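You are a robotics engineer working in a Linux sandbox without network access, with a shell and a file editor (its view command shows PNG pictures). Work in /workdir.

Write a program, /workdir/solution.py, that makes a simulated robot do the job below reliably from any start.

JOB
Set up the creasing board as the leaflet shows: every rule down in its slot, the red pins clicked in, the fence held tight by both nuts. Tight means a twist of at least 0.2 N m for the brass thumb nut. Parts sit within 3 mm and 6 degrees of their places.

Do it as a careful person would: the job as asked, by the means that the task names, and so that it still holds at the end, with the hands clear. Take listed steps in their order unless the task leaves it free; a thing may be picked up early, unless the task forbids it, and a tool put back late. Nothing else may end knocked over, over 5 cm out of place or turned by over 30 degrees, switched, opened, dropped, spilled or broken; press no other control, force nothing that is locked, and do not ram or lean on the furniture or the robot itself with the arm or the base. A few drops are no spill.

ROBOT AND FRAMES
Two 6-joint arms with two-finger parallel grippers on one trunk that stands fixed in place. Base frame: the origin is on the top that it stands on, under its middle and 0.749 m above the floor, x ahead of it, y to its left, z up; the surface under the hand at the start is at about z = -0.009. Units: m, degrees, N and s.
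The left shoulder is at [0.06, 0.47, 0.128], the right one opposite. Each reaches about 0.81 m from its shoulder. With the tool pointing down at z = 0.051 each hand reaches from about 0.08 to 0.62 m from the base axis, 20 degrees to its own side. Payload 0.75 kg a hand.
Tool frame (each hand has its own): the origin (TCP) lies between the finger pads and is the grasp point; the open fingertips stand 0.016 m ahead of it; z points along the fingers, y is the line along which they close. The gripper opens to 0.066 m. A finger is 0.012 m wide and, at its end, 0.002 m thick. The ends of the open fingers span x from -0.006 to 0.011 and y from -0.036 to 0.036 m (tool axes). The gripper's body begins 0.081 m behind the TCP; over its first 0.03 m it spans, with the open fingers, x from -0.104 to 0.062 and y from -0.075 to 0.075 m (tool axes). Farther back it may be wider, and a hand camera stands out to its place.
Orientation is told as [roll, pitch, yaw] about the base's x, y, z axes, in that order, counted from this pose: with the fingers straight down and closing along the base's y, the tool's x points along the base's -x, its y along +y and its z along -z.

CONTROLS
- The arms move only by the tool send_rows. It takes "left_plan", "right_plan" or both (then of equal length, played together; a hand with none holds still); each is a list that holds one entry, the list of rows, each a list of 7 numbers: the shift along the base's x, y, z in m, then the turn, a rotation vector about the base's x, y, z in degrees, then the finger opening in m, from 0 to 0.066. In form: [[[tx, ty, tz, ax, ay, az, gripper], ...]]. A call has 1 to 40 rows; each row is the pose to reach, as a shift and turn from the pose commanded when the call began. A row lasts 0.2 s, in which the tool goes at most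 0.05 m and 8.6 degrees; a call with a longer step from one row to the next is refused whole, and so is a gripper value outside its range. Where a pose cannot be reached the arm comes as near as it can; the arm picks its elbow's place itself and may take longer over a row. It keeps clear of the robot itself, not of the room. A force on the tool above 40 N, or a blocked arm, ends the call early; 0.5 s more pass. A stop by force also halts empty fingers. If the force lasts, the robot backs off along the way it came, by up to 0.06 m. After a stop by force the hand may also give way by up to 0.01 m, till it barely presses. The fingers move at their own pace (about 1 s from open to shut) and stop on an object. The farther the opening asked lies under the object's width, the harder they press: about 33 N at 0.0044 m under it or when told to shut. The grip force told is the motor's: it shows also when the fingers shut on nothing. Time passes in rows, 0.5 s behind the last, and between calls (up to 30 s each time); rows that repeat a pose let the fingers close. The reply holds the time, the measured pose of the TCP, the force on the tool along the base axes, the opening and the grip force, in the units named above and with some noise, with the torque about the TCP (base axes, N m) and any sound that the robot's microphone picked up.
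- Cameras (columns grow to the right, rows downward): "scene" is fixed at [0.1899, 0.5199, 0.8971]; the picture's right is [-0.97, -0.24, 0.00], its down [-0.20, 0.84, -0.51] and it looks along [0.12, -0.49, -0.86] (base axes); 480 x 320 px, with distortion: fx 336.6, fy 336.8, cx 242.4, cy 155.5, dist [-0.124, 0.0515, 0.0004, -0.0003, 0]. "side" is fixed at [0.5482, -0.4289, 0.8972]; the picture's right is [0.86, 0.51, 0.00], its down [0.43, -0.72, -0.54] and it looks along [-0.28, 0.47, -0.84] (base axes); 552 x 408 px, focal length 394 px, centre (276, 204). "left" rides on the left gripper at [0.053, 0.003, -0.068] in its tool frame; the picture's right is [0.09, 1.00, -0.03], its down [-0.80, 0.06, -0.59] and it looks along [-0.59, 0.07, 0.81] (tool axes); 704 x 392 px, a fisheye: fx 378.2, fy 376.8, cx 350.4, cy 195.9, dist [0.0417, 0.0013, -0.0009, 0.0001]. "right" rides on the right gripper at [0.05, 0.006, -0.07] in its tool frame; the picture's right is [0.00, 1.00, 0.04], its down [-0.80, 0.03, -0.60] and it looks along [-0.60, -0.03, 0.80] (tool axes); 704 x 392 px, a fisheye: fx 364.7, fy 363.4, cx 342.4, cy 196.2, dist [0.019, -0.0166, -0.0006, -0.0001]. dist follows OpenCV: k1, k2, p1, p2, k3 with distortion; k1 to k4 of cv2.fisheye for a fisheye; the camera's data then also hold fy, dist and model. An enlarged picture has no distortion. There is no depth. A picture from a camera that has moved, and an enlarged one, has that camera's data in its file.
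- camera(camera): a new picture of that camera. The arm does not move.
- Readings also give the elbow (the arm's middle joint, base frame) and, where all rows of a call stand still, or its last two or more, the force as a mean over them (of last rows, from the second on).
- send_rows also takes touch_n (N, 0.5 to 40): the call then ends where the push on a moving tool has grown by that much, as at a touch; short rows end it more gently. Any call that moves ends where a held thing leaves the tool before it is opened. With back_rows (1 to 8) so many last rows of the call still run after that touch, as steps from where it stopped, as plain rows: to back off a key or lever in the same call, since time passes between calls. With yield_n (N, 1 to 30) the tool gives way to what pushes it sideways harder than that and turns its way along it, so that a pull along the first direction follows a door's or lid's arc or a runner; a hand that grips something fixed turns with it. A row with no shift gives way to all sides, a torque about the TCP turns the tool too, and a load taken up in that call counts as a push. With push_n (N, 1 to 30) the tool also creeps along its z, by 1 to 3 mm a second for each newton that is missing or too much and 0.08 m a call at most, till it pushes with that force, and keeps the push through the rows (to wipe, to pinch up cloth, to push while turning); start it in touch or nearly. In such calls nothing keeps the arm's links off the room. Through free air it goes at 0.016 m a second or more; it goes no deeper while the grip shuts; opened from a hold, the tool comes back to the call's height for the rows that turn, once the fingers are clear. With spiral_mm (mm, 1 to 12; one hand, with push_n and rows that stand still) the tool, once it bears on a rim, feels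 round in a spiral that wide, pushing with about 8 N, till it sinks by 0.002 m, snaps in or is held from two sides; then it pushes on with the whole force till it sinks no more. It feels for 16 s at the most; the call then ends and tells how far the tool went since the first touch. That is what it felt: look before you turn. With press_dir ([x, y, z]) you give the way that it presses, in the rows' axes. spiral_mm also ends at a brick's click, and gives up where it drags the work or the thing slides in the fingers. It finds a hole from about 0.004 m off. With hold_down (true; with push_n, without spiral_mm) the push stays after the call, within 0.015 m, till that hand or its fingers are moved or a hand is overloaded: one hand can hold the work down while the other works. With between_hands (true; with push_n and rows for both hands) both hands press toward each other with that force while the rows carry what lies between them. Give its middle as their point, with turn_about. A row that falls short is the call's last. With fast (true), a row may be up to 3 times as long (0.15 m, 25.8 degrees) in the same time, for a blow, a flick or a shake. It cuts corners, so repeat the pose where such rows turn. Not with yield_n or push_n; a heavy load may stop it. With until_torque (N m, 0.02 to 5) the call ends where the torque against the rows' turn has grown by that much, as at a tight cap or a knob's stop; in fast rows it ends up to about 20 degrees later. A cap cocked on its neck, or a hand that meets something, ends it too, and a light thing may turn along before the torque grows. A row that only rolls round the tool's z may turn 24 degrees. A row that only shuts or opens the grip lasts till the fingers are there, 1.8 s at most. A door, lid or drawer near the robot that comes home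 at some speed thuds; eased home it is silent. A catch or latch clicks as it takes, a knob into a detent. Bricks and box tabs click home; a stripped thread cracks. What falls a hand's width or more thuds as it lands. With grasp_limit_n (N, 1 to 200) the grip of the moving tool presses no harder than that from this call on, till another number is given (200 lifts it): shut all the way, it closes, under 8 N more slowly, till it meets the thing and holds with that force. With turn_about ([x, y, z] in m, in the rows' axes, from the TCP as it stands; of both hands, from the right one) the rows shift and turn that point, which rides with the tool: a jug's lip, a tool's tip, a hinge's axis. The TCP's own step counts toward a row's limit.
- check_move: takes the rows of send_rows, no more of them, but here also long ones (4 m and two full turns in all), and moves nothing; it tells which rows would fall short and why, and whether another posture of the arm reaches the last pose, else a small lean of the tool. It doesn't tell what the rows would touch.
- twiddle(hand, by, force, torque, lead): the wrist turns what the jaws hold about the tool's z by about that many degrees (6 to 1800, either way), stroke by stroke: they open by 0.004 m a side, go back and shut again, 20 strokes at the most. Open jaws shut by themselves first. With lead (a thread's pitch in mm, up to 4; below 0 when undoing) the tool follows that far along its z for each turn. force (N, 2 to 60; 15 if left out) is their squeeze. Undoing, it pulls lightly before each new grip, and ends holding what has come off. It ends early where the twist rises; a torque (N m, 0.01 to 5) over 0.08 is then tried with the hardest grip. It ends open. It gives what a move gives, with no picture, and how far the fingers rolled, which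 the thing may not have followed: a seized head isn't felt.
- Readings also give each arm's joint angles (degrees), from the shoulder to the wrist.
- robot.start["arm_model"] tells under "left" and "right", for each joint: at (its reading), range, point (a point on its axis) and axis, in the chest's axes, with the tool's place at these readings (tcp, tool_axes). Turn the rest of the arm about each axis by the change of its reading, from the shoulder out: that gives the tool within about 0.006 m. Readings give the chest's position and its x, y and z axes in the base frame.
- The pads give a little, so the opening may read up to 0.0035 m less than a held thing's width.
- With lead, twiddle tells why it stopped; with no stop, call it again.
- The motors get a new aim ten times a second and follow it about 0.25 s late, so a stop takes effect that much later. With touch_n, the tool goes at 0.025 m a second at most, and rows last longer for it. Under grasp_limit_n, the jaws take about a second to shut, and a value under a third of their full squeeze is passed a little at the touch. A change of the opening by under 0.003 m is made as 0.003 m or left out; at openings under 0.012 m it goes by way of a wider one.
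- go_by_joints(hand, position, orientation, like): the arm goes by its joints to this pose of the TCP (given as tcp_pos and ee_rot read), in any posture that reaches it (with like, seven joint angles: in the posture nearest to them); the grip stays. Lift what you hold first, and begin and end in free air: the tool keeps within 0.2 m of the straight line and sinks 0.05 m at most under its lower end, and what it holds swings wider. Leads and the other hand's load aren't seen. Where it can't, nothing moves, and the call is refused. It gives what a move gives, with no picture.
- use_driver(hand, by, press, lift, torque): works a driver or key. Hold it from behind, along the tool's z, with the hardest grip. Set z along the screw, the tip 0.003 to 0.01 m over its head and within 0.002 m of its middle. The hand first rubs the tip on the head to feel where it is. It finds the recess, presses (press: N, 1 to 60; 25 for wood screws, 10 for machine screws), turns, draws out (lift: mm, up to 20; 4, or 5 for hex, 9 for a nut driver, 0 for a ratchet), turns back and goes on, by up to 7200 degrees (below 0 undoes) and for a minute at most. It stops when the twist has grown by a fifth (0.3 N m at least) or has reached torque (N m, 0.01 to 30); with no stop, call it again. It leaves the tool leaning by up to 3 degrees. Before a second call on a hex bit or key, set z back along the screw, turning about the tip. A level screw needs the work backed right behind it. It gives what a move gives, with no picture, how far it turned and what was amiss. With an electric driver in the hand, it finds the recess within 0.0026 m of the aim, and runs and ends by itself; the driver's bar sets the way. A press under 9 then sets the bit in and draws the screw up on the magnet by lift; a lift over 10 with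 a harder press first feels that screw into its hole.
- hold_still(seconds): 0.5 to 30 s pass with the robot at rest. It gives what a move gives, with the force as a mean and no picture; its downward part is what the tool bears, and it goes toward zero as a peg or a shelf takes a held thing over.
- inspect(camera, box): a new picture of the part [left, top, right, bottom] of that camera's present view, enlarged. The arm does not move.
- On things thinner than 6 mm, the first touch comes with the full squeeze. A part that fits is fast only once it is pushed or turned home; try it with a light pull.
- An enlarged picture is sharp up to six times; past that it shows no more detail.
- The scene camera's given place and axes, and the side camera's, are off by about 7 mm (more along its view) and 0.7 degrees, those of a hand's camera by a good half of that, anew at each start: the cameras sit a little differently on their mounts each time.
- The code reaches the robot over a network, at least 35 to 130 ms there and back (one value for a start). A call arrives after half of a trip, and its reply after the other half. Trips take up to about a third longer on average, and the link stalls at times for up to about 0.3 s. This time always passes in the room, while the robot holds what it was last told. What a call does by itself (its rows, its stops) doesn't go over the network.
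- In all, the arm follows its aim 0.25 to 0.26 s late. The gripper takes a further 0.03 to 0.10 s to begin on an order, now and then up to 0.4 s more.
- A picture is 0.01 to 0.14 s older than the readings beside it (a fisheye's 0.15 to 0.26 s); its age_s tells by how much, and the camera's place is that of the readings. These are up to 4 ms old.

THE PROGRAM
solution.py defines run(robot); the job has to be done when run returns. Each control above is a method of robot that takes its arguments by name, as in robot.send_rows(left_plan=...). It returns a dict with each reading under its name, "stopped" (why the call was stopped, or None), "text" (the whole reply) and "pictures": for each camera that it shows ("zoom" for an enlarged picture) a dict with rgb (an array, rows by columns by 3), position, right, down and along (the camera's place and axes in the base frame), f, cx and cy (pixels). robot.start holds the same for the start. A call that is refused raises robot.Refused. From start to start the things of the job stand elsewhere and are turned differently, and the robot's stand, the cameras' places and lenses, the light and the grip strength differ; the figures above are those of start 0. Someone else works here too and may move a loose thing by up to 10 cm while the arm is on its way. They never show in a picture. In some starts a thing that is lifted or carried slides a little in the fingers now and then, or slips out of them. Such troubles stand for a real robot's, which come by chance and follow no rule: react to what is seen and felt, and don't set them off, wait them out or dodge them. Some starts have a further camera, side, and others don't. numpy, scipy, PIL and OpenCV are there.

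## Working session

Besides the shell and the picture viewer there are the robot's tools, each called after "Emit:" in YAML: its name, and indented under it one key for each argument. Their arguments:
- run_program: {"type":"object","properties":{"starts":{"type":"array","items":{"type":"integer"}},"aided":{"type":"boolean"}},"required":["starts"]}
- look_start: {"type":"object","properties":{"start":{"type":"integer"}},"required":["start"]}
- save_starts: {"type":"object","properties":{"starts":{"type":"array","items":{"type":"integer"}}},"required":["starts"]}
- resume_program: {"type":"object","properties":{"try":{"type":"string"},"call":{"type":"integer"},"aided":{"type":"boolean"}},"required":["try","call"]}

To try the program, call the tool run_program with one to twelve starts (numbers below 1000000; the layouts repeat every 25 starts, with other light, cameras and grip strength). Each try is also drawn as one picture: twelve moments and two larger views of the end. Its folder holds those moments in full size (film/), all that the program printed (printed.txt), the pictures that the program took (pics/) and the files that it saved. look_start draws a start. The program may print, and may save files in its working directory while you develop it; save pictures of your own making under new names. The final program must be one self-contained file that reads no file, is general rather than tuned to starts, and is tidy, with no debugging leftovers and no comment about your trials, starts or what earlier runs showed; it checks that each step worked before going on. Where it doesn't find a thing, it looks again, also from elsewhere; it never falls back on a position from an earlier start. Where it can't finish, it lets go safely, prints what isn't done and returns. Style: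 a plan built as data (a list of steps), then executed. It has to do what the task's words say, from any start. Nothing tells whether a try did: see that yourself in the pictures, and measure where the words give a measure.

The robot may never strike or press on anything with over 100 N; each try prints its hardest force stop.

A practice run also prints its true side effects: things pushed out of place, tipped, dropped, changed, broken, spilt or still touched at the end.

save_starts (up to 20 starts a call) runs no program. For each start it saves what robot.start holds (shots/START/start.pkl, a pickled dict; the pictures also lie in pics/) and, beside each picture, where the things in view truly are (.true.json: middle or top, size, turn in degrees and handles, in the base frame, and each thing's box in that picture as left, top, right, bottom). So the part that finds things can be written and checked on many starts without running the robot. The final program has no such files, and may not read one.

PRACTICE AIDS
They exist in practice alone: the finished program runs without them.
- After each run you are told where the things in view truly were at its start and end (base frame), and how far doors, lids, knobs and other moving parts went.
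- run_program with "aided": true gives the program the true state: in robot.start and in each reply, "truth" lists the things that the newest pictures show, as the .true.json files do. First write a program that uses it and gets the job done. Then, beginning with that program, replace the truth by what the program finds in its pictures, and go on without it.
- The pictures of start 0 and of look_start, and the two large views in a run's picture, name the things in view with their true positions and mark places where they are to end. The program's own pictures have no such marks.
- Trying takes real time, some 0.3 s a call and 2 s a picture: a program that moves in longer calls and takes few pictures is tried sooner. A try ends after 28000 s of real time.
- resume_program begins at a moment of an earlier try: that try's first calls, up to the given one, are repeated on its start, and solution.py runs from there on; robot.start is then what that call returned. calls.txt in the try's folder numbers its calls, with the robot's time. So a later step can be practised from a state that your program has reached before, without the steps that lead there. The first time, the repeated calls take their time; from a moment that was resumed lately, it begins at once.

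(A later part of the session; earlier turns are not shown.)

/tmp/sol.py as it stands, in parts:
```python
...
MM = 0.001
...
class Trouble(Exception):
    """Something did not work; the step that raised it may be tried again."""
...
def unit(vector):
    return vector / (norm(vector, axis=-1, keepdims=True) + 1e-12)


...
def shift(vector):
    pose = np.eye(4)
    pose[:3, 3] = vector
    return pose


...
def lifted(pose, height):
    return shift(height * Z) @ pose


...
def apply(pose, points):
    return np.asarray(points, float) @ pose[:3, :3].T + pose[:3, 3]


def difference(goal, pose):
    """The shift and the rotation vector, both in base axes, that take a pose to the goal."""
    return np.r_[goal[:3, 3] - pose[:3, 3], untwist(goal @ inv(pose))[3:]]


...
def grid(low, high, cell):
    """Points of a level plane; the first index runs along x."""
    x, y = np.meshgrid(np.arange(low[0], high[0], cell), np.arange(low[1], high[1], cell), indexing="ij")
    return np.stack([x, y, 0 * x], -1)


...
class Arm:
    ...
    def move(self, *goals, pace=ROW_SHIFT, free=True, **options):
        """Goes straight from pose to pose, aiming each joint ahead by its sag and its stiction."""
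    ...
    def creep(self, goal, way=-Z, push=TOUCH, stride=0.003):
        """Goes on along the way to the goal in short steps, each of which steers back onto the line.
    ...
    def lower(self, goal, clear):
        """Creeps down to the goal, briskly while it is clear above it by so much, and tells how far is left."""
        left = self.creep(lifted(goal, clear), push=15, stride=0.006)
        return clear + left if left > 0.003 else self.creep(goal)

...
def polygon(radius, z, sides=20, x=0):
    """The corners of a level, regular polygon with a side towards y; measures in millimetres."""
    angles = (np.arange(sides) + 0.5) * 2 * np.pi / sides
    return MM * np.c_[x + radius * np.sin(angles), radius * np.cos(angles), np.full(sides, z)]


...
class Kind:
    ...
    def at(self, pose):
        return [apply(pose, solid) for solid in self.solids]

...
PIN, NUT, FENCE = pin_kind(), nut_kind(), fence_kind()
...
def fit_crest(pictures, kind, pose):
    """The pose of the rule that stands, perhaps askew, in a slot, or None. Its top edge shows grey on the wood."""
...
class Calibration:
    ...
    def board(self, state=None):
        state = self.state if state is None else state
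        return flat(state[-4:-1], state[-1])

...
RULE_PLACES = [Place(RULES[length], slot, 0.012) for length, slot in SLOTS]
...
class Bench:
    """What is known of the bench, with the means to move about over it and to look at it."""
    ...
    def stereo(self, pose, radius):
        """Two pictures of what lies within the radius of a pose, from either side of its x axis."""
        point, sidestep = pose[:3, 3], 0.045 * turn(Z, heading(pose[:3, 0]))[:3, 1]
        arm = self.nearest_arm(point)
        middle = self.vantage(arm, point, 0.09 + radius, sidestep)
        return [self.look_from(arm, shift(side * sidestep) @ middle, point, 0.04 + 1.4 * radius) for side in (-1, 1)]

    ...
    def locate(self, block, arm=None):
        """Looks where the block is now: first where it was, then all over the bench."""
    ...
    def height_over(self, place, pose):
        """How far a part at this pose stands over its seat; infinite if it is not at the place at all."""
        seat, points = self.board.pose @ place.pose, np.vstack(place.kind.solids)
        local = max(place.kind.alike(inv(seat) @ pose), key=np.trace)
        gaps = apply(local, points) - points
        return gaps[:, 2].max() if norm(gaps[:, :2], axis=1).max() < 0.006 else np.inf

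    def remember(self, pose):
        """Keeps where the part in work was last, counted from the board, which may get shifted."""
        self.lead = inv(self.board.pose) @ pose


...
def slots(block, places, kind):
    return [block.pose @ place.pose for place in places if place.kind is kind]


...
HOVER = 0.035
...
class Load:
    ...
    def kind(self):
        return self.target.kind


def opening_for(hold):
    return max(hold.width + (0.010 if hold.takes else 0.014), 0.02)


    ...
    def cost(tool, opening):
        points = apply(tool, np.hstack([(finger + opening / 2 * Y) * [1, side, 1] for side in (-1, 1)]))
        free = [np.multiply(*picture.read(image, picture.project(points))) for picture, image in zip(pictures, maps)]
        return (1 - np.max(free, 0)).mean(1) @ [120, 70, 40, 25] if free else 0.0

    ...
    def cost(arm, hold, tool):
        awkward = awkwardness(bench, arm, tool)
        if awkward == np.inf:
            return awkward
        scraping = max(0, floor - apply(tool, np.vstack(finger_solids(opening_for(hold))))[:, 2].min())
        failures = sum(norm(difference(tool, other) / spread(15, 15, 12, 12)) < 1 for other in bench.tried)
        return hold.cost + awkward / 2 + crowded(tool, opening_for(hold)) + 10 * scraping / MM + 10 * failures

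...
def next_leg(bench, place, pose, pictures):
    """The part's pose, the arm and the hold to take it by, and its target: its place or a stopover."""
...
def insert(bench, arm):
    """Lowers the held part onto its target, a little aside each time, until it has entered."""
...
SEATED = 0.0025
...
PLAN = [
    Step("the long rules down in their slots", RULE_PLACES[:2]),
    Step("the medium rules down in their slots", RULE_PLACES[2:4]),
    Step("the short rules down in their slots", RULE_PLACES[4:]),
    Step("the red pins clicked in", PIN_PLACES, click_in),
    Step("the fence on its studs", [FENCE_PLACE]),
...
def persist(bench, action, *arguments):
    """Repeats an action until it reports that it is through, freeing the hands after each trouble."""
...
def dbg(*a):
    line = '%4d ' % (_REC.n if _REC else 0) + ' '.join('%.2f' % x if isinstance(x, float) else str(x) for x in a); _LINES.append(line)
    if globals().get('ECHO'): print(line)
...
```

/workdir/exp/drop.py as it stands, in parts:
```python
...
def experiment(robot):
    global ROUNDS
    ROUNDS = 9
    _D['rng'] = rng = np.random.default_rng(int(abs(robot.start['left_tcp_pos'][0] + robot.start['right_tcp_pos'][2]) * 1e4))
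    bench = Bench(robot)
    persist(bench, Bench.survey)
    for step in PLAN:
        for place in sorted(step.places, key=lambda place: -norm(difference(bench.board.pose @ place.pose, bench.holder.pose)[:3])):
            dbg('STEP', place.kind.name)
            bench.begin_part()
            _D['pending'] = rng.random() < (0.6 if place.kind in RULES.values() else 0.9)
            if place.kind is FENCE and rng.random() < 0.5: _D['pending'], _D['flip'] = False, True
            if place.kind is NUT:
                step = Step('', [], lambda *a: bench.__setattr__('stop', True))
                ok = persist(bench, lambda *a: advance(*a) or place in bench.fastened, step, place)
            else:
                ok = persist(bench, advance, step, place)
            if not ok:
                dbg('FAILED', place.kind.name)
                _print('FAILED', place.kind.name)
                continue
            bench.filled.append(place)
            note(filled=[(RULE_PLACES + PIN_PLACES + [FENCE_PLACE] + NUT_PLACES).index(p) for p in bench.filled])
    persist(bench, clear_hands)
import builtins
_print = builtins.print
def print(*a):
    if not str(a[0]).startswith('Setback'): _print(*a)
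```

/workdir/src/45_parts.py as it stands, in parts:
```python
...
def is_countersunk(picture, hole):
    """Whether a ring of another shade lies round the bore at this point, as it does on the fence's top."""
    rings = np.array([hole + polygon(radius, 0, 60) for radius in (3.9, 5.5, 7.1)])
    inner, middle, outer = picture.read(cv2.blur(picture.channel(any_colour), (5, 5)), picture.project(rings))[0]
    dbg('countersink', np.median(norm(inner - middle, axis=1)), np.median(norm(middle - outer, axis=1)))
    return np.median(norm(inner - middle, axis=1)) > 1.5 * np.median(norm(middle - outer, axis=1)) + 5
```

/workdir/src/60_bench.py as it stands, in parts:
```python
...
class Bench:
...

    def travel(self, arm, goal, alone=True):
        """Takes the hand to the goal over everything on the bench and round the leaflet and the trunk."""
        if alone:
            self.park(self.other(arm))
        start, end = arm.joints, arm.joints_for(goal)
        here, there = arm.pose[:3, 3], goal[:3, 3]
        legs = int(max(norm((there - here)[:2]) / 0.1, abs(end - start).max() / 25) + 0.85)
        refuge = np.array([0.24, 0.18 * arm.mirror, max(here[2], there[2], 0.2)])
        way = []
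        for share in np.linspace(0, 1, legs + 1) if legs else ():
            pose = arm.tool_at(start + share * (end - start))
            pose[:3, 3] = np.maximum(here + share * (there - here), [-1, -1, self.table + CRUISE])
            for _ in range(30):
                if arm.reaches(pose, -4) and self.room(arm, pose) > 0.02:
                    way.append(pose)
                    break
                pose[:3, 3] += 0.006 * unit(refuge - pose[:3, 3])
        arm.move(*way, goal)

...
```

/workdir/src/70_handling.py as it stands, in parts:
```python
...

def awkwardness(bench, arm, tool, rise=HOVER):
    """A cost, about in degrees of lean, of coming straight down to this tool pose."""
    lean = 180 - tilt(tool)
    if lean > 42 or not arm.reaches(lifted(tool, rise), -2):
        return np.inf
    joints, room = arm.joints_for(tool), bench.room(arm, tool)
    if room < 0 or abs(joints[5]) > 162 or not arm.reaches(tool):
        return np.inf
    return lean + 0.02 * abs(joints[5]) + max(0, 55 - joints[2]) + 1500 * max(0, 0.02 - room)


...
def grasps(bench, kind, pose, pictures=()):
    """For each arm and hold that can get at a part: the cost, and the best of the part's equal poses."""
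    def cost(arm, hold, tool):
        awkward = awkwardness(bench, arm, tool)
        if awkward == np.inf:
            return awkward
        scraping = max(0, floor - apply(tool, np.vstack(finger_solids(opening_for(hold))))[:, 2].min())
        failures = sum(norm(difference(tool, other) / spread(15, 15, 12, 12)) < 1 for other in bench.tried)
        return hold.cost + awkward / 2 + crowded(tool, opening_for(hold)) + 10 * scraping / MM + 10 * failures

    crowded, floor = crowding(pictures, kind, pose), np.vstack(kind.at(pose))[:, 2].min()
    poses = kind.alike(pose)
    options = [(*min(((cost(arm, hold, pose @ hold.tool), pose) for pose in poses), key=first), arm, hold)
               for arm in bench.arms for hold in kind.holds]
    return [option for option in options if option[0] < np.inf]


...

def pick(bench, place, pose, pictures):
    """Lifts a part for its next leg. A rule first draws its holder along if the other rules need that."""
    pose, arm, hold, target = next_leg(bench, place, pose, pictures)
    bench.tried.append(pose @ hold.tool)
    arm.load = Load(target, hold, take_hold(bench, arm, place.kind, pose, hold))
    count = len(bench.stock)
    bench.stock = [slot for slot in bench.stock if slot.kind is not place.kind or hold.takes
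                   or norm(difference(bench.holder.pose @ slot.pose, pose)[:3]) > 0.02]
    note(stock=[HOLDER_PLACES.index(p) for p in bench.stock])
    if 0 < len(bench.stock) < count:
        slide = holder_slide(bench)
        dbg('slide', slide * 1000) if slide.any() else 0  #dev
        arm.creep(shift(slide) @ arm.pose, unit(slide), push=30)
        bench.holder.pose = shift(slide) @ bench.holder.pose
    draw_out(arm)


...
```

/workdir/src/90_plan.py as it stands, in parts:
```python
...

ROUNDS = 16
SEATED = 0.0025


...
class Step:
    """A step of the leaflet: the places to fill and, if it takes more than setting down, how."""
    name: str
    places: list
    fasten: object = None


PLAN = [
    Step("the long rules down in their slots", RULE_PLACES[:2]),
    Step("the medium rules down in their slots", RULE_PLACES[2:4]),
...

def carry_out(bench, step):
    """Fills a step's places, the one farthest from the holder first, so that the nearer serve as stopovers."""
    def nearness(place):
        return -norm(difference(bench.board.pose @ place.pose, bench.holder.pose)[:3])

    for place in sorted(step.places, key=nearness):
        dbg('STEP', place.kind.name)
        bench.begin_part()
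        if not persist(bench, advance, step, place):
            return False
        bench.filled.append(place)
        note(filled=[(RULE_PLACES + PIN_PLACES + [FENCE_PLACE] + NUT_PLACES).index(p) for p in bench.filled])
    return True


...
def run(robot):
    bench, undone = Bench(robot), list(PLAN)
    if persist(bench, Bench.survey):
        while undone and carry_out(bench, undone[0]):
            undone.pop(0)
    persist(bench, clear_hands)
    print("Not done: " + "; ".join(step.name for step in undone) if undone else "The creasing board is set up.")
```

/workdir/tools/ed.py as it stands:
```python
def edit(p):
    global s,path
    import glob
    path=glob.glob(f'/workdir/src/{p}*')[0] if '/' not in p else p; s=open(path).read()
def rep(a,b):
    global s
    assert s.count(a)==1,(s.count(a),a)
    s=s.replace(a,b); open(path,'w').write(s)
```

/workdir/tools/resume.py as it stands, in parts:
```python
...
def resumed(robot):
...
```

```bash
cd /workdir; ls; cat tools/rp.py tools/resume.py tools/shw.py tools/tru.py tools/dev.py
```

```text
build.py
exp
pics
runs
shots
solution.py
src
start0
tools
v
"""from rp import * : loads src/* into this namespace; Replay(run) fake robot"""
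import sys,glob,pickle,os
sys.path.insert(0,'/workdir'); sys.path.insert(0,'/workdir/tools')
if os.path.exists('/workdir/v/a.png'): os.remove('/workdir/v/a.png')
from build import source
from m import mont,plot
ECHO=True
_s=source(os.environ.get('EXP')).replace("_run = globals().get('experiment') or run","_run = globals().get('experiment') or globals().get('run')"); open('/tmp/sol.py','w').write(_s)
exec(compile(_s,'/tmp/sol.py','exec'))
def rdir(r): return r if os.path.isdir(r) else sorted(glob.glob(f'/workdir/runs/*{r}'))[-1]
def img(r,n):
    return cv2.imread(picmap(r)[n])[:,:,::-1].copy()
import functools
@functools.cache
def picmap(r):
    fs=sorted((f for f in glob.glob(f'{rdir(r)}/pics/*.png') if '/000_' not in f),key=lambda f:int(os.path.basename(f).split('_')[0]))
    ns=[i for i,l in enumerate(log(r)) if i and l[2].get('pictures')]
    return dict(zip(ns,fs[-len(ns):]))
@functools.cache
def log(r): return pickle.load(open(rdir(r)+'/log.pkl','rb'))
def notes(r): return pickle.load(open(rdir(r)+'/notes.pkl','rb'))
class End(BaseException): pass
class Replay:
    class Refused(Exception): pass
    def __init__(s,r): s.d=rdir(r); s.log=log(r); s.start=s.log[0][2]; s.n=0
    def __getattr__(s,name):
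        def f(**k):
            s.n+=1
            if s.n>=len(s.log) or s.log[s.n][0]!=name: raise End(f'replay ends at {s.n}: {name}')
            r=dict(s.log[s.n][2])
            if 'refused' in r: raise s.Refused(r['refused'])
            r['pictures']={n:dict(p,rgb=img(s.d,s.n)) for n,p in r['pictures'].items()}
            return r
        return f
time.sleep=lambda s:None
def u8(a): return np.ascontiguousarray(np.clip(a,0,255).astype(np.uint8))
def gray(a,lo=None,hi=None):
    a=np.asarray(a,float); lo=a.min() if lo is None else lo; hi=a.max() if hi is None else hi
    return np.repeat(u8((a-lo)/(hi-lo+1e-9)*255)[...,None],3,2)
def dots(im,uv,col=(255,0,255),r=1):
    for p in np.reshape(uv,(-1,2)):
        if abs(p).max()<5000: cv2.circle(im,(int(round(p[0]*16)),int(round(p[1]*16))),int(r*16),col,-1,cv2.LINE_AA,4)
    return im
def up(a): return np.ascontiguousarray(a[::-1,::-1])
class Run:
    """calibrated access to the pictures of a run"""
    def __init__(s,r,cal=None):
        s.r=r; s.L=log(r); s.R=Replay(r); s.N=notes(r); c=[n for n in notes(cal or r) if 'errors' in n][-1]
        if cal: s.R.start=log(cal)[0][2]
        s.A={h:Arm(s.R,h) for h in('left','right')}; s.board=c['board']; s.n0=0 if cal else c['n']; s.table=s.board[2,3]-0.018
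        for a,e in zip(s.A.values(),c['errors']): a.errors=e; a.finger_margin=3
        for a,b in zip(s.A.values(),([n['balance'] for n in s.N if 'balance' in n] or [[np.ones(3),np.ones(3)]])[-1]): a.balance=b
        s.pics=[n for n in picmap(r) if n>s.n0]
    def at(s,n):
        while 'left_tcp_pos' not in s.L[n][2]: n-=1
        for a in s.A.values(): a.read(s.L[n][2])
    def pic(s,n):
        s.at(n); s.R.n=n-1; s.arm=s.A[s.L[n][1]['camera']]; return s.arm.look()
def crop(p,P,half,size=260,pts=None,im=None):
    """crop round world point P, half in metres; pts: world points to mark"""
    c=p.project(P); k=size/2/(half*p.focal/apply(inv(p.pose),P)[2]); M=np.array([[k,0,size/2-k*c[0]],[0,k,size/2-k*c[1]]])
    o=cv2.warpAffine(u8(p.rgb) if im is None else im,M,(size,size),flags=cv2.INTER_CUBIC)
    if pts is not None: dots(o,(p.project(pts)-c)*k+size/2)
    return o
def moves(r):
    """(n, side, q before, q after, aim rows) for every send_rows, from the log alone"""
    L=log(r); A={h:Arm(Replay(r),h) for h in('left','right')}; C={}; out=[]
    for n,(name,k,rep) in enumerate(L):
        if 'left_tcp_pos' not in rep: continue
        for h,a in A.items():
            q0=a.joints; a.read(rep)
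            if name=='go_by_joints' and k['hand']==h: o=k['orientation']; C[h]=hand(k['position'],o[2],o[1],o[0])
            elif name=='send_rows' and h+'_plan' in k and h in C:
                aims=[a.chain.inverse(C[h])]
                for row in k[h+'_plan'][0]:
                    P=twist(np.r_[0,0,0,row[3:6]])@C[h]; P[:3,3]=C[h][:3,3]+row[:3]; aims.append(a.chain.inverse(P))
                C[h]=P
                if rep['stopped'] or len(k)>1 and set(k)-{h+'_plan','grasp_limit_n'}: del C[h]
                else: out.append((n,h,q0,a.joints,np.array(aims)))
            elif name=='twiddle' and k['hand']==h: C.pop(h,0)
    return out
"""resume.py exp/x.py run call : builds a dev solution.py whose resumed(robot) gives a Bench as it was at that call"""
import sys; sys.path.insert(0,'/workdir/tools')
from rp import *
import base64
exp,r,call=sys.argv[1],sys.argv[2],int(sys.argv[3])
L=log(r); N=[n for n in notes(r) if n['n']<=call]
A={h:Arm(Replay(r),h) for h in('left','right')}; C={h:a.chain.forward(a.aim) for h,a in A.items()}; O={h:OPEN for h in A}; K={h:False for h in A}
for name,k,rep in L[1:call+1]:
    if 'left_tcp_pos' not in rep: continue
    for h,a in A.items():
        a.read(rep)
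        if name=='go_by_joints' and k['hand']==h: o=k['orientation']; C[h]=hand(k['position'],o[2],o[1],o[0]); K[h]=True
        elif name=='send_rows' and h+'_plan' in k:
            row=k[h+'_plan'][0][-1]; P=twist(np.r_[0,0,0,row[3:6]])@C[h]; P[:3,3]=C[h][:3,3]+row[:3]; O[h]=row[6]; K[h]=False
            C[h]=a.chain.forward(a.joints) if rep['stopped'] else P
c=[n for n in N if 'errors' in n][-1]
start=dict(L[0][2]); start['pictures']={n:{a:b for a,b in p.items() if a!='rgb'} for n,p in start['pictures'].items()}; start.pop('truth',0)
def last(key,default=None): return ([n[key] for n in N if key in n] or [default])[-1]
S=dict(start=start,errors=c['errors'],board=last('board'),holder=last('holder'),table=c['board'][2,3]-0.018,foot=last('foot'),aims=[A[h].chain.inverse(C[h]) for h in A],openings=list(O.values()),parked=list(K.values()),stiction=last('stiction'),balance=last('balance'),home=last('holder_home',last('holder')),filled=last('filled',[]),stock=last('stock'))
pre=f'''
import pickle as _p, base64 as _b
_S=_p.loads(_b.b64decode({base64.b64encode(pickle.dumps(S))!r}))
def resumed(robot):
    now=robot.start; robot.start=_S['start']; robot.log[0]=('start',{{}},_S['start']); bench=Bench(robot)
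    if 'left_tcp_pos' not in now: now=robot.hold_still(seconds=0.5)
    for i,a in enumerate(bench.arms):
        a.errors=_S['errors'][i]; a.aim=_S['aims'][i]; a.opening=_S['openings'][i]; a.parked=_S['parked'][i]; a.finger_margin=3; a.read(now)
        if _S['stiction'] is not None: a.stiction=_S['stiction'][i]
    bench.board=Block("board",BOARD_HALF,SLOTS,board_edges,_S['board']); bench.holder=Block("rule holder",HOLDER_HALF,HOLDER_SLOTS,holder_edges,_S['holder'])
    if _S['balance'] is not None:
        for a,b in zip(bench.arms,_S['balance']): a.balance=b
    bench.holder_home=_S['home']; bench.filled=[(RULE_PLACES + PIN_PLACES + [FENCE_PLACE] + NUT_PLACES)[i] for i in _S['filled']]; bench.fastened=list(bench.filled)
    if _S['stock'] is not None: bench.stock=[HOLDER_PLACES[i] for i in _S['stock']]
    note(balance=[a.balance for a in bench.arms],holder_home=_S['home'],holder=_S['holder'],filled=_S['filled'])
    bench.table=_S['table']; bench.leaflet_foot=_S['foot']
    note(errors=_S['errors'],board=_S['board'],foot=_S['foot'],stiction=_S['stiction'])
    return bench
'''
open('/tmp/exp_resumed.py','w').write(pre+open(exp).read())
s=source('/tmp/exp_resumed.py'); compile(s,'solution.py','exec'); open('/workdir/solution.py','w').write(s); print('ok',len(s.splitlines()))
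"""shw.py cols scale run:n,n,n run:n.. : montage of given pictures"""
import sys; sys.path.insert(0,'/workdir/tools')
from rp import *
ims=[]
for a in sys.argv[3:]:
    r,ns=a.split(':')
    for n in map(int,ns.split(',')): ims.append(cv2.putText(up(img(r,n)),f'{r.split("start")[-1]}:{n}',(10,690),0,1.6,(255,255,0),3))
mont(ims,int(sys.argv[1]),'/workdir/v/a.png',float(sys.argv[2]))
"""tru.py run first last word..: true poses at the pictures"""
import sys; sys.path.insert(0,'/workdir/tools')
from rp import *
r=sys.argv[1]; L=log(r); last=None
for n in range(int(sys.argv[2]),min(len(L),int(sys.argv[3])+1)):
    t=L[n][2].get('truth')
    if t and L[n][2].get('pictures'):
        s=' '.join(f"{x['name'][:9]}{[round(v*1000) for v in x['centre']]} y{x.get('yaw')} t{x.get('tilt')}" for x in t if any(w in x['name'] for w in sys.argv[4:]))
        if s!=last: print(n,s)
        last=s


# ---- development recorder
import pickle as _pickle, traceback as _tb
class Rec:
    def __init__(s, robot):
        s.r = robot; s.Refused = robot.Refused; s.start = robot.start; s.n = 0; s.log = [('start', {}, robot.start)]
    def __getattr__(s, name):
        def f(**k):
            s.n += 1
            try: r = getattr(s.r, name)(**k)
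            except s.Refused as e:
                s.log.append((name, k, dict(refused=str(e)))); dbg('REFUSED', name, e); raise
            c = dict(r); c['pictures'] = {n: {a: b for a, b in p.items() if a != 'rgb'} for n, p in (r.get('pictures') or {}).items()}
            s.log.append((name, k, c))
            extra = {a: b for a, b in r.items() if a not in s.start and a != 'truth' and 'joints allow' not in a and 'mean force' not in a and 'stop' not in a and b is not None}
            if extra and name not in ('inspect', 'camera'): dbg('   !', str(extra)[:300])
            if r.get('stopped'): dbg('   STOP', r['stopped'])
            return r
        return f
_REC = None; _LINES = []; _NOTES = []
np.set_printoptions(precision=2, suppress=True, linewidth=200)
def dbg(*a):
    line = '%4d ' % (_REC.n if _REC else 0) + ' '.join('%.2f' % x if isinstance(x, float) else str(x) for x in a); _LINES.append(line)
    if globals().get('ECHO'): print(line)
def note(**k): _NOTES.append(dict(k, n=_REC.n if _REC else 0))
def six(v): return np.r_[v[:3] * 1000, v[3:]]
_run = globals().get('experiment') or run
def run(robot):
    global _REC
    _REC = Rec(robot); t0 = time.process_time()
    try: _run(_REC)
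    except Exception:
        dbg(_tb.format_exc()); print(_tb.format_exc()[-600:])
    finally:
        dbg('cpu', time.process_time() - t0)
        if not globals().get('ECHO'):
            _pickle.dump(_REC.log, open('log.pkl', 'wb')); _pickle.dump(_NOTES, open('notes.pkl', 'wb')); open('dbg.txt', 'w').write('\n'.join(_LINES) + '\n')
```

```bash
cd /workdir && grep -v "creep\|track" runs/042_start205/dbg.txt | awk '$1>1090 && $1<1260' | cut -c1-170 | head -70; echo; grep -v "creep\|track" runs/042_start221/dbg.txt | awk '$1>990 && $1<1120' | cut -c1-170 | head -50; df -h /workdir | tail -1; du -sh runs
```

```text
1096 stereo red pin [1.68 0.87 0.81 0.98] 0.79 [398.13 -82.25  31.3 ] tilt 4.05
1096 height red pin 7.48
1116    ! {'heard': 'snap'}
1118 CLICK ['', 'snap'] 22
1127 stereo red pin [1.66 0.8  0.79 1.4 ] 0.77 [398.81 -81.31  23.14] tilt 0.51
1127 height red pin -0.34
1127 STEP red pin
1129 leads red pin []
1131 leads red pin [(0.25, array([378.94,  26.97,   7.39]))]
1135 stereo red pin [0.84 1.5  1.18 1.11] 0.62 [381.6   14.96  20.26] tilt 89.65
1135 height red pin inf
1135 leg 66.25 left 10 place
1139 hover 28 0.47 [ 0.45 -0.57 -0.07 -0.01 -0.02  1.58]
1147 close 15.50 [-1.32  1.31 -0.14  0.09 -0.19  2.23]
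1147 TROUBLE the fingers did not get the red pin
1158 stereo red pin [0.53 1.53 1.24 1.27] 0.66 [381.99  15.19  19.76] tilt 91.39
1158 height red pin inf
1158 leg 45.36 left 12 place
1160 hover 42 0.70 [-0.46 -0.05 -0.03 -0.02 -0.06 -0.65]
1172 close 14.60 [ 0.48 -1.8  -1.   -0.02  0.06  0.44]
1175 load 14.60 33 0.69 [-0.86  1.18  1.28  0.27  0.74  0.85]
1177 offered 16 0.80 [-0.34 -0.41 -0.96 -2.25  0.21 -0.08]
1194 close 12.40 [-0.03  0.07 -0.65  0.19  0.08 -0.04]
1199 DROP red pin [362.38  -6.98  99.61]
1201 TROUBLE dropped
1215 leads red pin []
1217 leads red pin [(0.07, array([379.76,   0.59,   7.39]))]
1221 stereo red pin [1.01 1.44 1.13 0.91] 0.58 [381.02  10.13  19.82] tilt 90.16
1221 height red pin inf
1221 leg 47.06 left 9 place
1223 hover 30 0.49 [ 0.05 -0.07 -0.02  0.01 -0.   -0.14]
1238 close 12.40 [ 1.35 -0.44 -1.83  0.02  0.07 -0.09]
1241 load 12.40 29 0.62 [ 0.24 -0.17  0.63  0.26  0.24 -0.01]
1243 offered 11 0.85 [-0.87  0.37 -0.05 -0.1  -0.41  0.  ]
1255 close 12.60 [-0.12  0.43 -1.09 -0.12  0.14 -0.27]

1002 leads short rule [(0.58, array([396.55, 561.  ,   8.2 ]))]
1006 stereo short rule [0.44 0.11 0.22] 0.38 [406.89 584.46 -16.29] tilt 81.69
1008 leads short rule [(0.03, array([393.  ,  14.59,   8.2 ]))]
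1012 stereo short rule [1.58 1.55 1.06] 0.66 [390.98  22.38  22.3 ] tilt 90.86
1012 height short rule inf
1012 leg 63.50 right 12 place
1016 hover 19 0.68 [ 0.29  0.4  -0.05  0.11 -0.1   0.46]
1030 close 0.00 [-0.81  1.7   2.06 -0.33 -0.16  0.01]
1030 TROUBLE the fingers did not get the short rule
1041 stereo short rule [1.72 1.67 0.94] 0.86 [387.41  21.66  14.96] tilt 92.19
1041 height short rule inf
1041 leg 83.69 left 12 place
1043 hover 27 0.96 [ 1.11 -0.06 -1.12  0.11  0.81 -0.18]
1056 close 24.80 [-0.24  3.12  3.04 -0.65  0.43 -0.24]
1058 load 24.80 15 0.68 [-1.34  1.94 -0.19 -0.01 -0.15  1.4 ]
1059 BEVEL 1.7092106 0.93498045
1061 load 24.80 15 0.62 [-0.26  0.19 -0.09  0.   -0.13  0.45]
1062 BEVEL 1.2737161 0.8135863
1064 load 24.80 15 0.65 [-0.46  1.09 -0.04  0.14  0.13  1.48]
1066 offered 17 0.40 [12.97  9.39  0.51  4.22 -1.8  -1.96]
1080    ! {'heard': 'thud'}
1081 close 0.00 [-11.79  -4.76  -7.78   0.08  -1.27   1.04]
1081 TROUBLE the fingers did not get the short rule
1098 stereo short rule [1.91 1.84 1.72] 0.93 [213.05  -1.    -2.88] tilt 91.35
1098 height short rule inf
1098 leg 90.53 right 12 place
1102 hover 21 0.75 [-0.17  0.51 -0.14 -0.05 -0.06  0.07]
1116 close 22.70 [-0.22  0.1   2.01 -0.06  0.09  0.01]
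1118 load 22.70 15 0.88 [-0.83  0.11 -0.04  0.31 -0.23 -1.8 ]
1119 BEVEL 0.5366322 1.3607256
/dev/vda        252G   13G   69G  15% /
9.9G	runs
```

```bash
cd /workdir/tools && python3 shw.py 3 0.55 042_start205:1158,1160,1175 042_start221:1041,1043,1058
```

```text
(no output)
```

View /workdir/v/a.png

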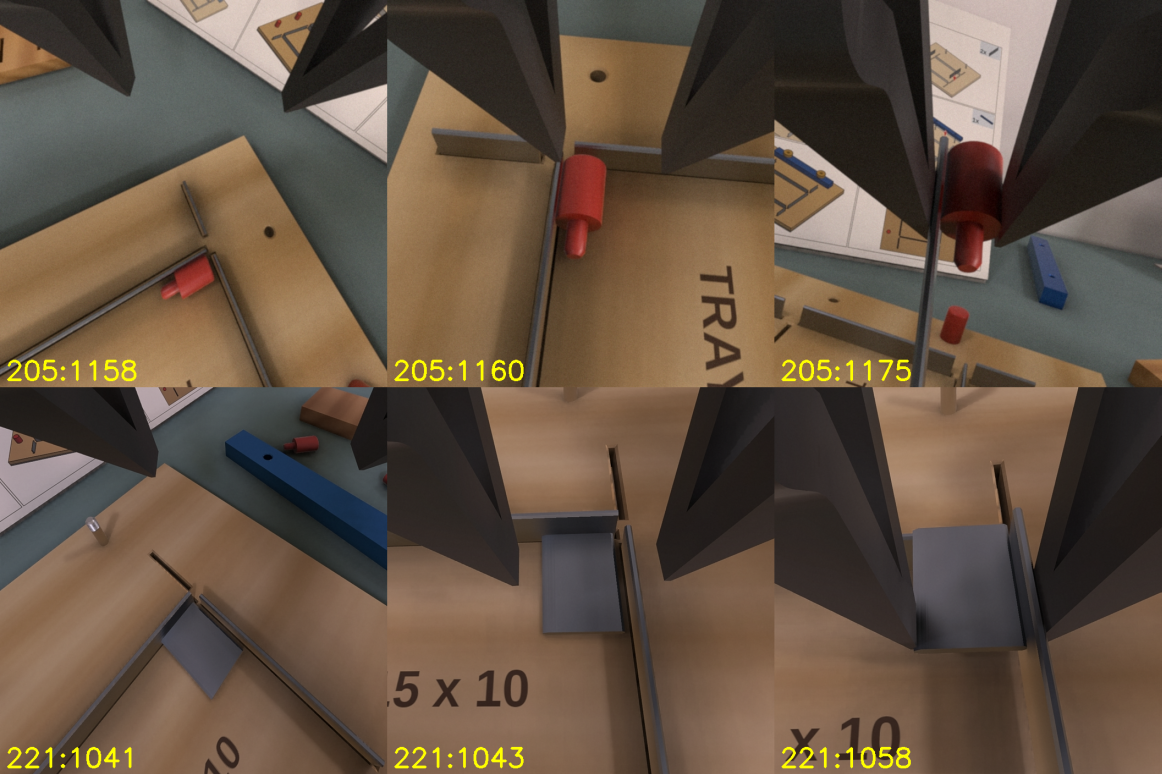

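```bash
cd /workdir/tools && cat > /tmp/e.py <<'EOF'
import sys; sys.path.insert(0,'/workdir/tools')
from ed import *
edit('60')
rep('''    def travel(self, arm, goal, alone=True):''','''    def clearance(self, points):
        """How far the points keep from the parts that are in their places and from the blocks' sides."""
        boxes = [(self.board.pose @ place.pose, place.kind.half) for place in self.filled]
        boxes += [(lifted(block.pose, -0.015), block.half + 0.010 * Z) for block in (self.board, self.holder)
                  if points[:, 2].min() < block.pose[2, 3] - 0.005]
        return min(((abs(apply(inv(pose), points)) - half).max(1).min() for pose, half in boxes), default=np.inf)

    def travel(self, arm, goal, alone=True):''')
edit('70')
rep('''def awkwardness(bench''','''def jaw_points(pose, hold):
    """The room that the open fingertips need, and all that lies between them."""
    span = opening_for(hold) / 2 + 0.003
    return apply(pose @ hold.tool, grid((-0.002, -span), (0.011, span + MM), 0.002) + 0.013 * Z)


def is_hemmed_in(bench, pose, hold):
    return bench.clearance(jaw_points(pose, hold)) < MM


def awkwardness(bench''')
rep('''    def cost(arm, hold, tool):
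        awkward = awkwardness(bench, arm, tool)
''','''    def cost(arm, hold, pose):
        tool = pose @ hold.tool
        awkward = awkwardness(bench, arm, tool)
''')
rep('''        return hold.cost + awkward / 2 + crowded(tool, opening_for(hold)) + 10 * scraping / MM + 10 * failures
''','''        hindrance = crowded(tool, opening_for(hold)) + 50 * is_hemmed_in(bench, pose, hold)
        return hold.cost + awkward / 2 + hindrance + 10 * scraping / MM + 10 * failures
''')
rep("cost(arm, hold, pose @ hold.tool), pose)","cost(arm, hold, pose), pose)")
rep('''def pick(bench, place, pose, pictures):
    """Lifts a part for its next leg. A rule first draws its holder along if the other rules need that."""
    pose, arm, hold, target = next_leg(bench, place, pose, pictures)
    bench.tried.append(pose @ hold.tool)
''','''def drag_clear(bench, arm, kind, pose, hold):
    """Sets the fingertips on a part that is hemmed in, and draws it into the open."""
    points = np.vstack([jaw_points(pose, hold), *kind.at(pose)])
    slide = max(polygon(25, 0, 16), key=lambda slide: bench.clearance(points + slide))
    dbg('DRAG', slide * 1000, bench.clearance(points + slide) * 1000)
    arm.opening = 0.007
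    bench.travel(arm, lifted(pose @ hold.tool, HOVER))
    arm.lower(lifted(pose @ hold.tool, -0.005), 0.025)
    arm.creep(shift(slide) @ arm.pose, unit(slide), push=25)
    arm.move(lifted(arm.pose, 0.025), pace=0.008, free=False)
    bench.remember(shift(slide) @ pose)


def pick(bench, place, pose, pictures):
    """Lifts a part for its next leg. A rule first draws its holder along if the other rules need that."""
    pose, arm, hold, target = next_leg(bench, place, pose, pictures)
    bench.tried.append(pose @ hold.tool)
    if is_hemmed_in(bench, pose, hold) and len(bench.tried) % 3:
        drag_clear(bench, arm, place.kind, pose, hold)
        raise Trouble(f"the {place.kind.name} was hemmed in")
''')
edit('45')
rep("axis=1)) + 5\n","axis=1)) + 11\n")
edit('90')
rep('''def carry_out(bench, step):
    """Fills a step's places, the one farthest from the holder first, so that the nearer serve as stopovers."""
    def nearness(place):
        return -norm(difference(bench.board.pose @ place.pose, bench.holder.pose)[:3])

    for place in sorted(step.places, key=nearness):
''','''def review_rules(bench):
    """The rules stand loose in their slots. One that is no longer seen to be down is to be done again."""
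    bench.locate(bench.board)
    for place in [place for place in RULE_PLACES if place in bench.filled]:
        slot = bench.board.pose @ place.pose
        pose = fit_crest(bench.stereo(slot, place.kind.radius), place.kind, slot)
        if pose is None or bench.height_over(place, pose) > SEATED:
            dbg('MISSING', place.kind.name)
            bench.filled.remove(place)
    return True


def carry_out(bench, step):
    """Fills a step's places, the one farthest from the holder first, so that the nearer serve as stopovers."""
    def nearness(place):
        return -norm(difference(bench.board.pose @ place.pose, bench.holder.pose)[:3])

    for place in sorted(step.open_places(bench), key=nearness):
''')
rep('''bench.filled])
    return True
''','''bench.filled])
        if bench.setbacks:
            persist(bench, review_rules)
    return True
''')
rep('''    fasten: object = None
''','''    fasten: object = None

    def open_places(self, bench):
        return [place for place in self.places if place not in bench.filled]
''')
rep('''    bench, undone = Bench(robot), list(PLAN)
    if persist(bench, Bench.survey):
        while undone and carry_out(bench, undone[0]):
            undone.pop(0)
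''','''    bench, undone = Bench(robot), PLAN
    going = persist(bench, Bench.survey)
    for _ in range(len(PLAN) + REPEATS):
        if going and undone:
            going = carry_out(bench, undone[0])
            undone = [step for step in PLAN if step.open_places(bench)]
''')
rep("ROUNDS = 16\n","ROUNDS = 16\nREPEATS = 4\n")
EOF
python3 /tmp/e.py && cd /workdir && cat > exp/corner.py <<'EOF'
def experiment(robot):
    bench = resumed(robot)
    for _ in range(2):
        step = [step for step in PLAN if step.open_places(bench)][0]
        if step.places[0].kind is FENCE: break
        carry_out(bench, step)
        break
    persist(bench, clear_hands)
EOF
sed -n '1125,1136p' runs/042_start205/calls.txt | cut -c1-150; python3 tools/resume.py exp/corner.py 042_start205 1134
```

```text
1125 1614.7 s inspect
1126 1616.6 s send_rows
1127 1617.0 s inspect
1128 1624.7 s send_rows
1129 1625.1 s inspect
1130 1627.2 s send_rows
1131 1627.6 s inspect
1132 1630.8 s send_rows
1133 1631.2 s inspect
1134 1633.0 s send_rows
1135 1633.4 s inspect
1136 1641.5 s send_rows
ok 2161
```

Emit:
resume_program:
  try: "042_start205"
  call: 1134
  aided: true

```text
start 205: the program ran to its end; ended at 1645 s after 8 calls; force stops 0; side effects: none; picture: runs/043_start205/film.png
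truly, at the start (base frame, m): creasing board middle [0.305, -0.014, 0.017], turned 156.0 degrees; long creasing rule middle [0.489, 0.298, 0.013], turned 62.0 degrees; long creasing rule middle [0.459, 0.314, 0.013], turned 62.0 degrees; medium creasing rule middle [0.444, 0.357, 0.013], turned 62.0 degrees; medium creasing rule middle [0.385, 0.32, 0.013], turned 62.0 degrees; short creasing rule middle [0.401, 0.278, 0.013], turned -119.0 degrees; short creasing rule middle [0.428, 0.399, 0.013], turned 62.0 degrees; short creasing rule middle [0.389, 0.398, 0.013], turned 62.0 degrees; short creasing rule middle [0.351, 0.327, 0.013], turned 62.0 degrees; blue fence bar middle [0.604, -0.267, 0.003], turned -24.0 degrees; red side pin middle [0.28, -0.307, 0.001], turned -88.0 degrees; brass thumb nut middle [0.105, -0.206, 0.001], turned 128.0 degrees; red side pin middle [0.38, -0.259, 0.017], turned 75.0 degrees; brass thumb nut middle [0.222, -0.236, 0.001], turned -164.0 degrees; pin holder middle [0.355, -0.263, 0.003], turned -80.0 degrees; slotted rule holder middle [0.429, 0.331, 0.002], turned -118.0 degrees
truly, at the end (base frame, m): creasing board middle [0.305, -0.014, 0.017], turned 156.0 degrees; long creasing rule middle [0.334, 0.05, 0.012], turned -24.0 degrees; long creasing rule middle [0.292, -0.041, 0.012], turned 156.0 degrees; medium creasing rule middle [0.245, 0.035, 0.012], turned -114.0 degrees; medium creasing rule middle [0.382, -0.025, 0.012], turned -114.0 degrees; short creasing rule middle [0.274, 0.102, 0.012], turned -114.0 degrees; short creasing rule middle [0.412, 0.042, 0.012], turned 66.0 degrees; short creasing rule middle [0.214, -0.032, 0.012], turned 66.0 degrees; short creasing rule middle [0.352, -0.093, 0.012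], turned 66.0 degrees; blue fence bar middle [0.604, -0.267, 0.003], turned -24.0 degrees; red side pin middle [0.38, 0.02, 0.019], turned -123.0 degrees; brass thumb nut middle [0.105, -0.206, 0.001], turned 128.0 degrees; red side pin middle [0.402, -0.079, 0.017], turned 117.0 degrees; brass thumb nut middle [0.222, -0.236, 0.001], turned -164.0 degrees; creasing board leaflet middle [0.644, 0.04, 0.127], turned -92.0 degrees; slotted rule holder middle [0.421, 0.334, 0.002], turned -118.0 degrees
~~~~~~~~~~^^^^^^^^^^^^^^^^^^^^^^^^^^^^^^^^^^^^
  File "solution.py", line 1678, in drag_clear
    points = np.vstack([jaw_points(pose, hold), *kind.at(pose)])
    return _nx.concatenate(arrs, 0, dtype=dtype, casting=casting)
           ~~~~~~~~~~~~~~~^^^^^^^^^^^^^^^^^^^^^^^^^^^^^^^^^^^^^^^
ValueError: all the input arrays must have same number of dimensions, but the array at index 0 has 3 dimension(s) and the array at index 1 has 2 dimension(s)
```

```bash
cd /workdir && cat > /tmp/e.py <<'EOF'
import sys; sys.path.insert(0,'/workdir/tools')
from ed import *
edit('70')
rep("grid((-0.002, -span), (0.011, span + MM), 0.002) + 0.013 * Z)","grid((-0.002, -span), (0.011, span + MM), 0.002).reshape(-1, 3) + 0.013 * Z)")
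EOF
python3 /tmp/e.py; python3 tools/resume.py exp/corner.py 042_start205 1134
```

```text
ok 2161
```

Emit:
resume_program:
  try: "042_start205"
  call: 1134
  aided: true

```text
start 205: the program ran to its end; ended at 1887 s after 176 calls; force stops 0; side effects: none; picture: runs/044_start205/film.png
truly, at the start (base frame, m): creasing board middle [0.305, -0.014, 0.017], turned 156.0 degrees; long creasing rule middle [0.489, 0.298, 0.013], turned 62.0 degrees; long creasing rule middle [0.459, 0.314, 0.013], turned 62.0 degrees; medium creasing rule middle [0.444, 0.357, 0.013], turned 62.0 degrees; medium creasing rule middle [0.385, 0.32, 0.013], turned 62.0 degrees; short creasing rule middle [0.401, 0.278, 0.013], turned -119.0 degrees; short creasing rule middle [0.428, 0.399, 0.013], turned 62.0 degrees; short creasing rule middle [0.389, 0.398, 0.013], turned 62.0 degrees; short creasing rule middle [0.351, 0.327, 0.013], turned 62.0 degrees; blue fence bar middle [0.604, -0.267, 0.003], turned -24.0 degrees; red side pin middle [0.28, -0.307, 0.001], turned -88.0 degrees; brass thumb nut middle [0.105, -0.206, 0.001], turned 128.0 degrees; red side pin middle [0.38, -0.259, 0.017], turned 75.0 degrees; brass thumb nut middle [0.222, -0.236, 0.001], turned -164.0 degrees; pin holder middle [0.355, -0.263, 0.003], turned -80.0 degrees; slotted rule holder middle [0.429, 0.331, 0.002], turned -118.0 degrees
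truly, at the end (base frame, m): creasing board middle [0.305, -0.014, 0.017], turned 156.0 degrees; long creasing rule middle [0.334, 0.05, 0.012], turned -24.0 degrees; long creasing rule middle [0.292, -0.041, 0.012], turned 156.0 degrees; medium creasing rule middle [0.245, 0.035, 0.012], turned -114.0 degrees; medium creasing rule middle [0.382, -0.025, 0.012], turned -114.0 degrees; short creasing rule middle [0.274, 0.102, 0.012], turned -114.0 degrees; short creasing rule middle [0.412, 0.042, 0.012], turned 66.0 degrees; short creasing rule middle [0.214, -0.032, 0.012], turned 66.0 degrees; short creasing rule middle [0.352, -0.093, 0.012], turned 66.0 degrees; blue fence bar middle [0.604, -0.267, 0.003], turned -24.0 degrees; red side pin middle [0.434, -0.005, 0.017], turned -52.0 degrees; brass thumb nut middle [0.105, -0.206, 0.001], turned 128.0 degrees; red side pin middle [0.402, -0.079, 0.017], turned 117.0 degrees; brass thumb nut middle [0.222, -0.236, 0.001], turned -164.0 degrees; pink layer cake middle [0.303, -0.445, 0.017], turned 110.0 degrees; green coconut cake middle [0.254, -0.48, 0.019], turned 84.0 degrees
Setback: the red pin was hemmed in
```

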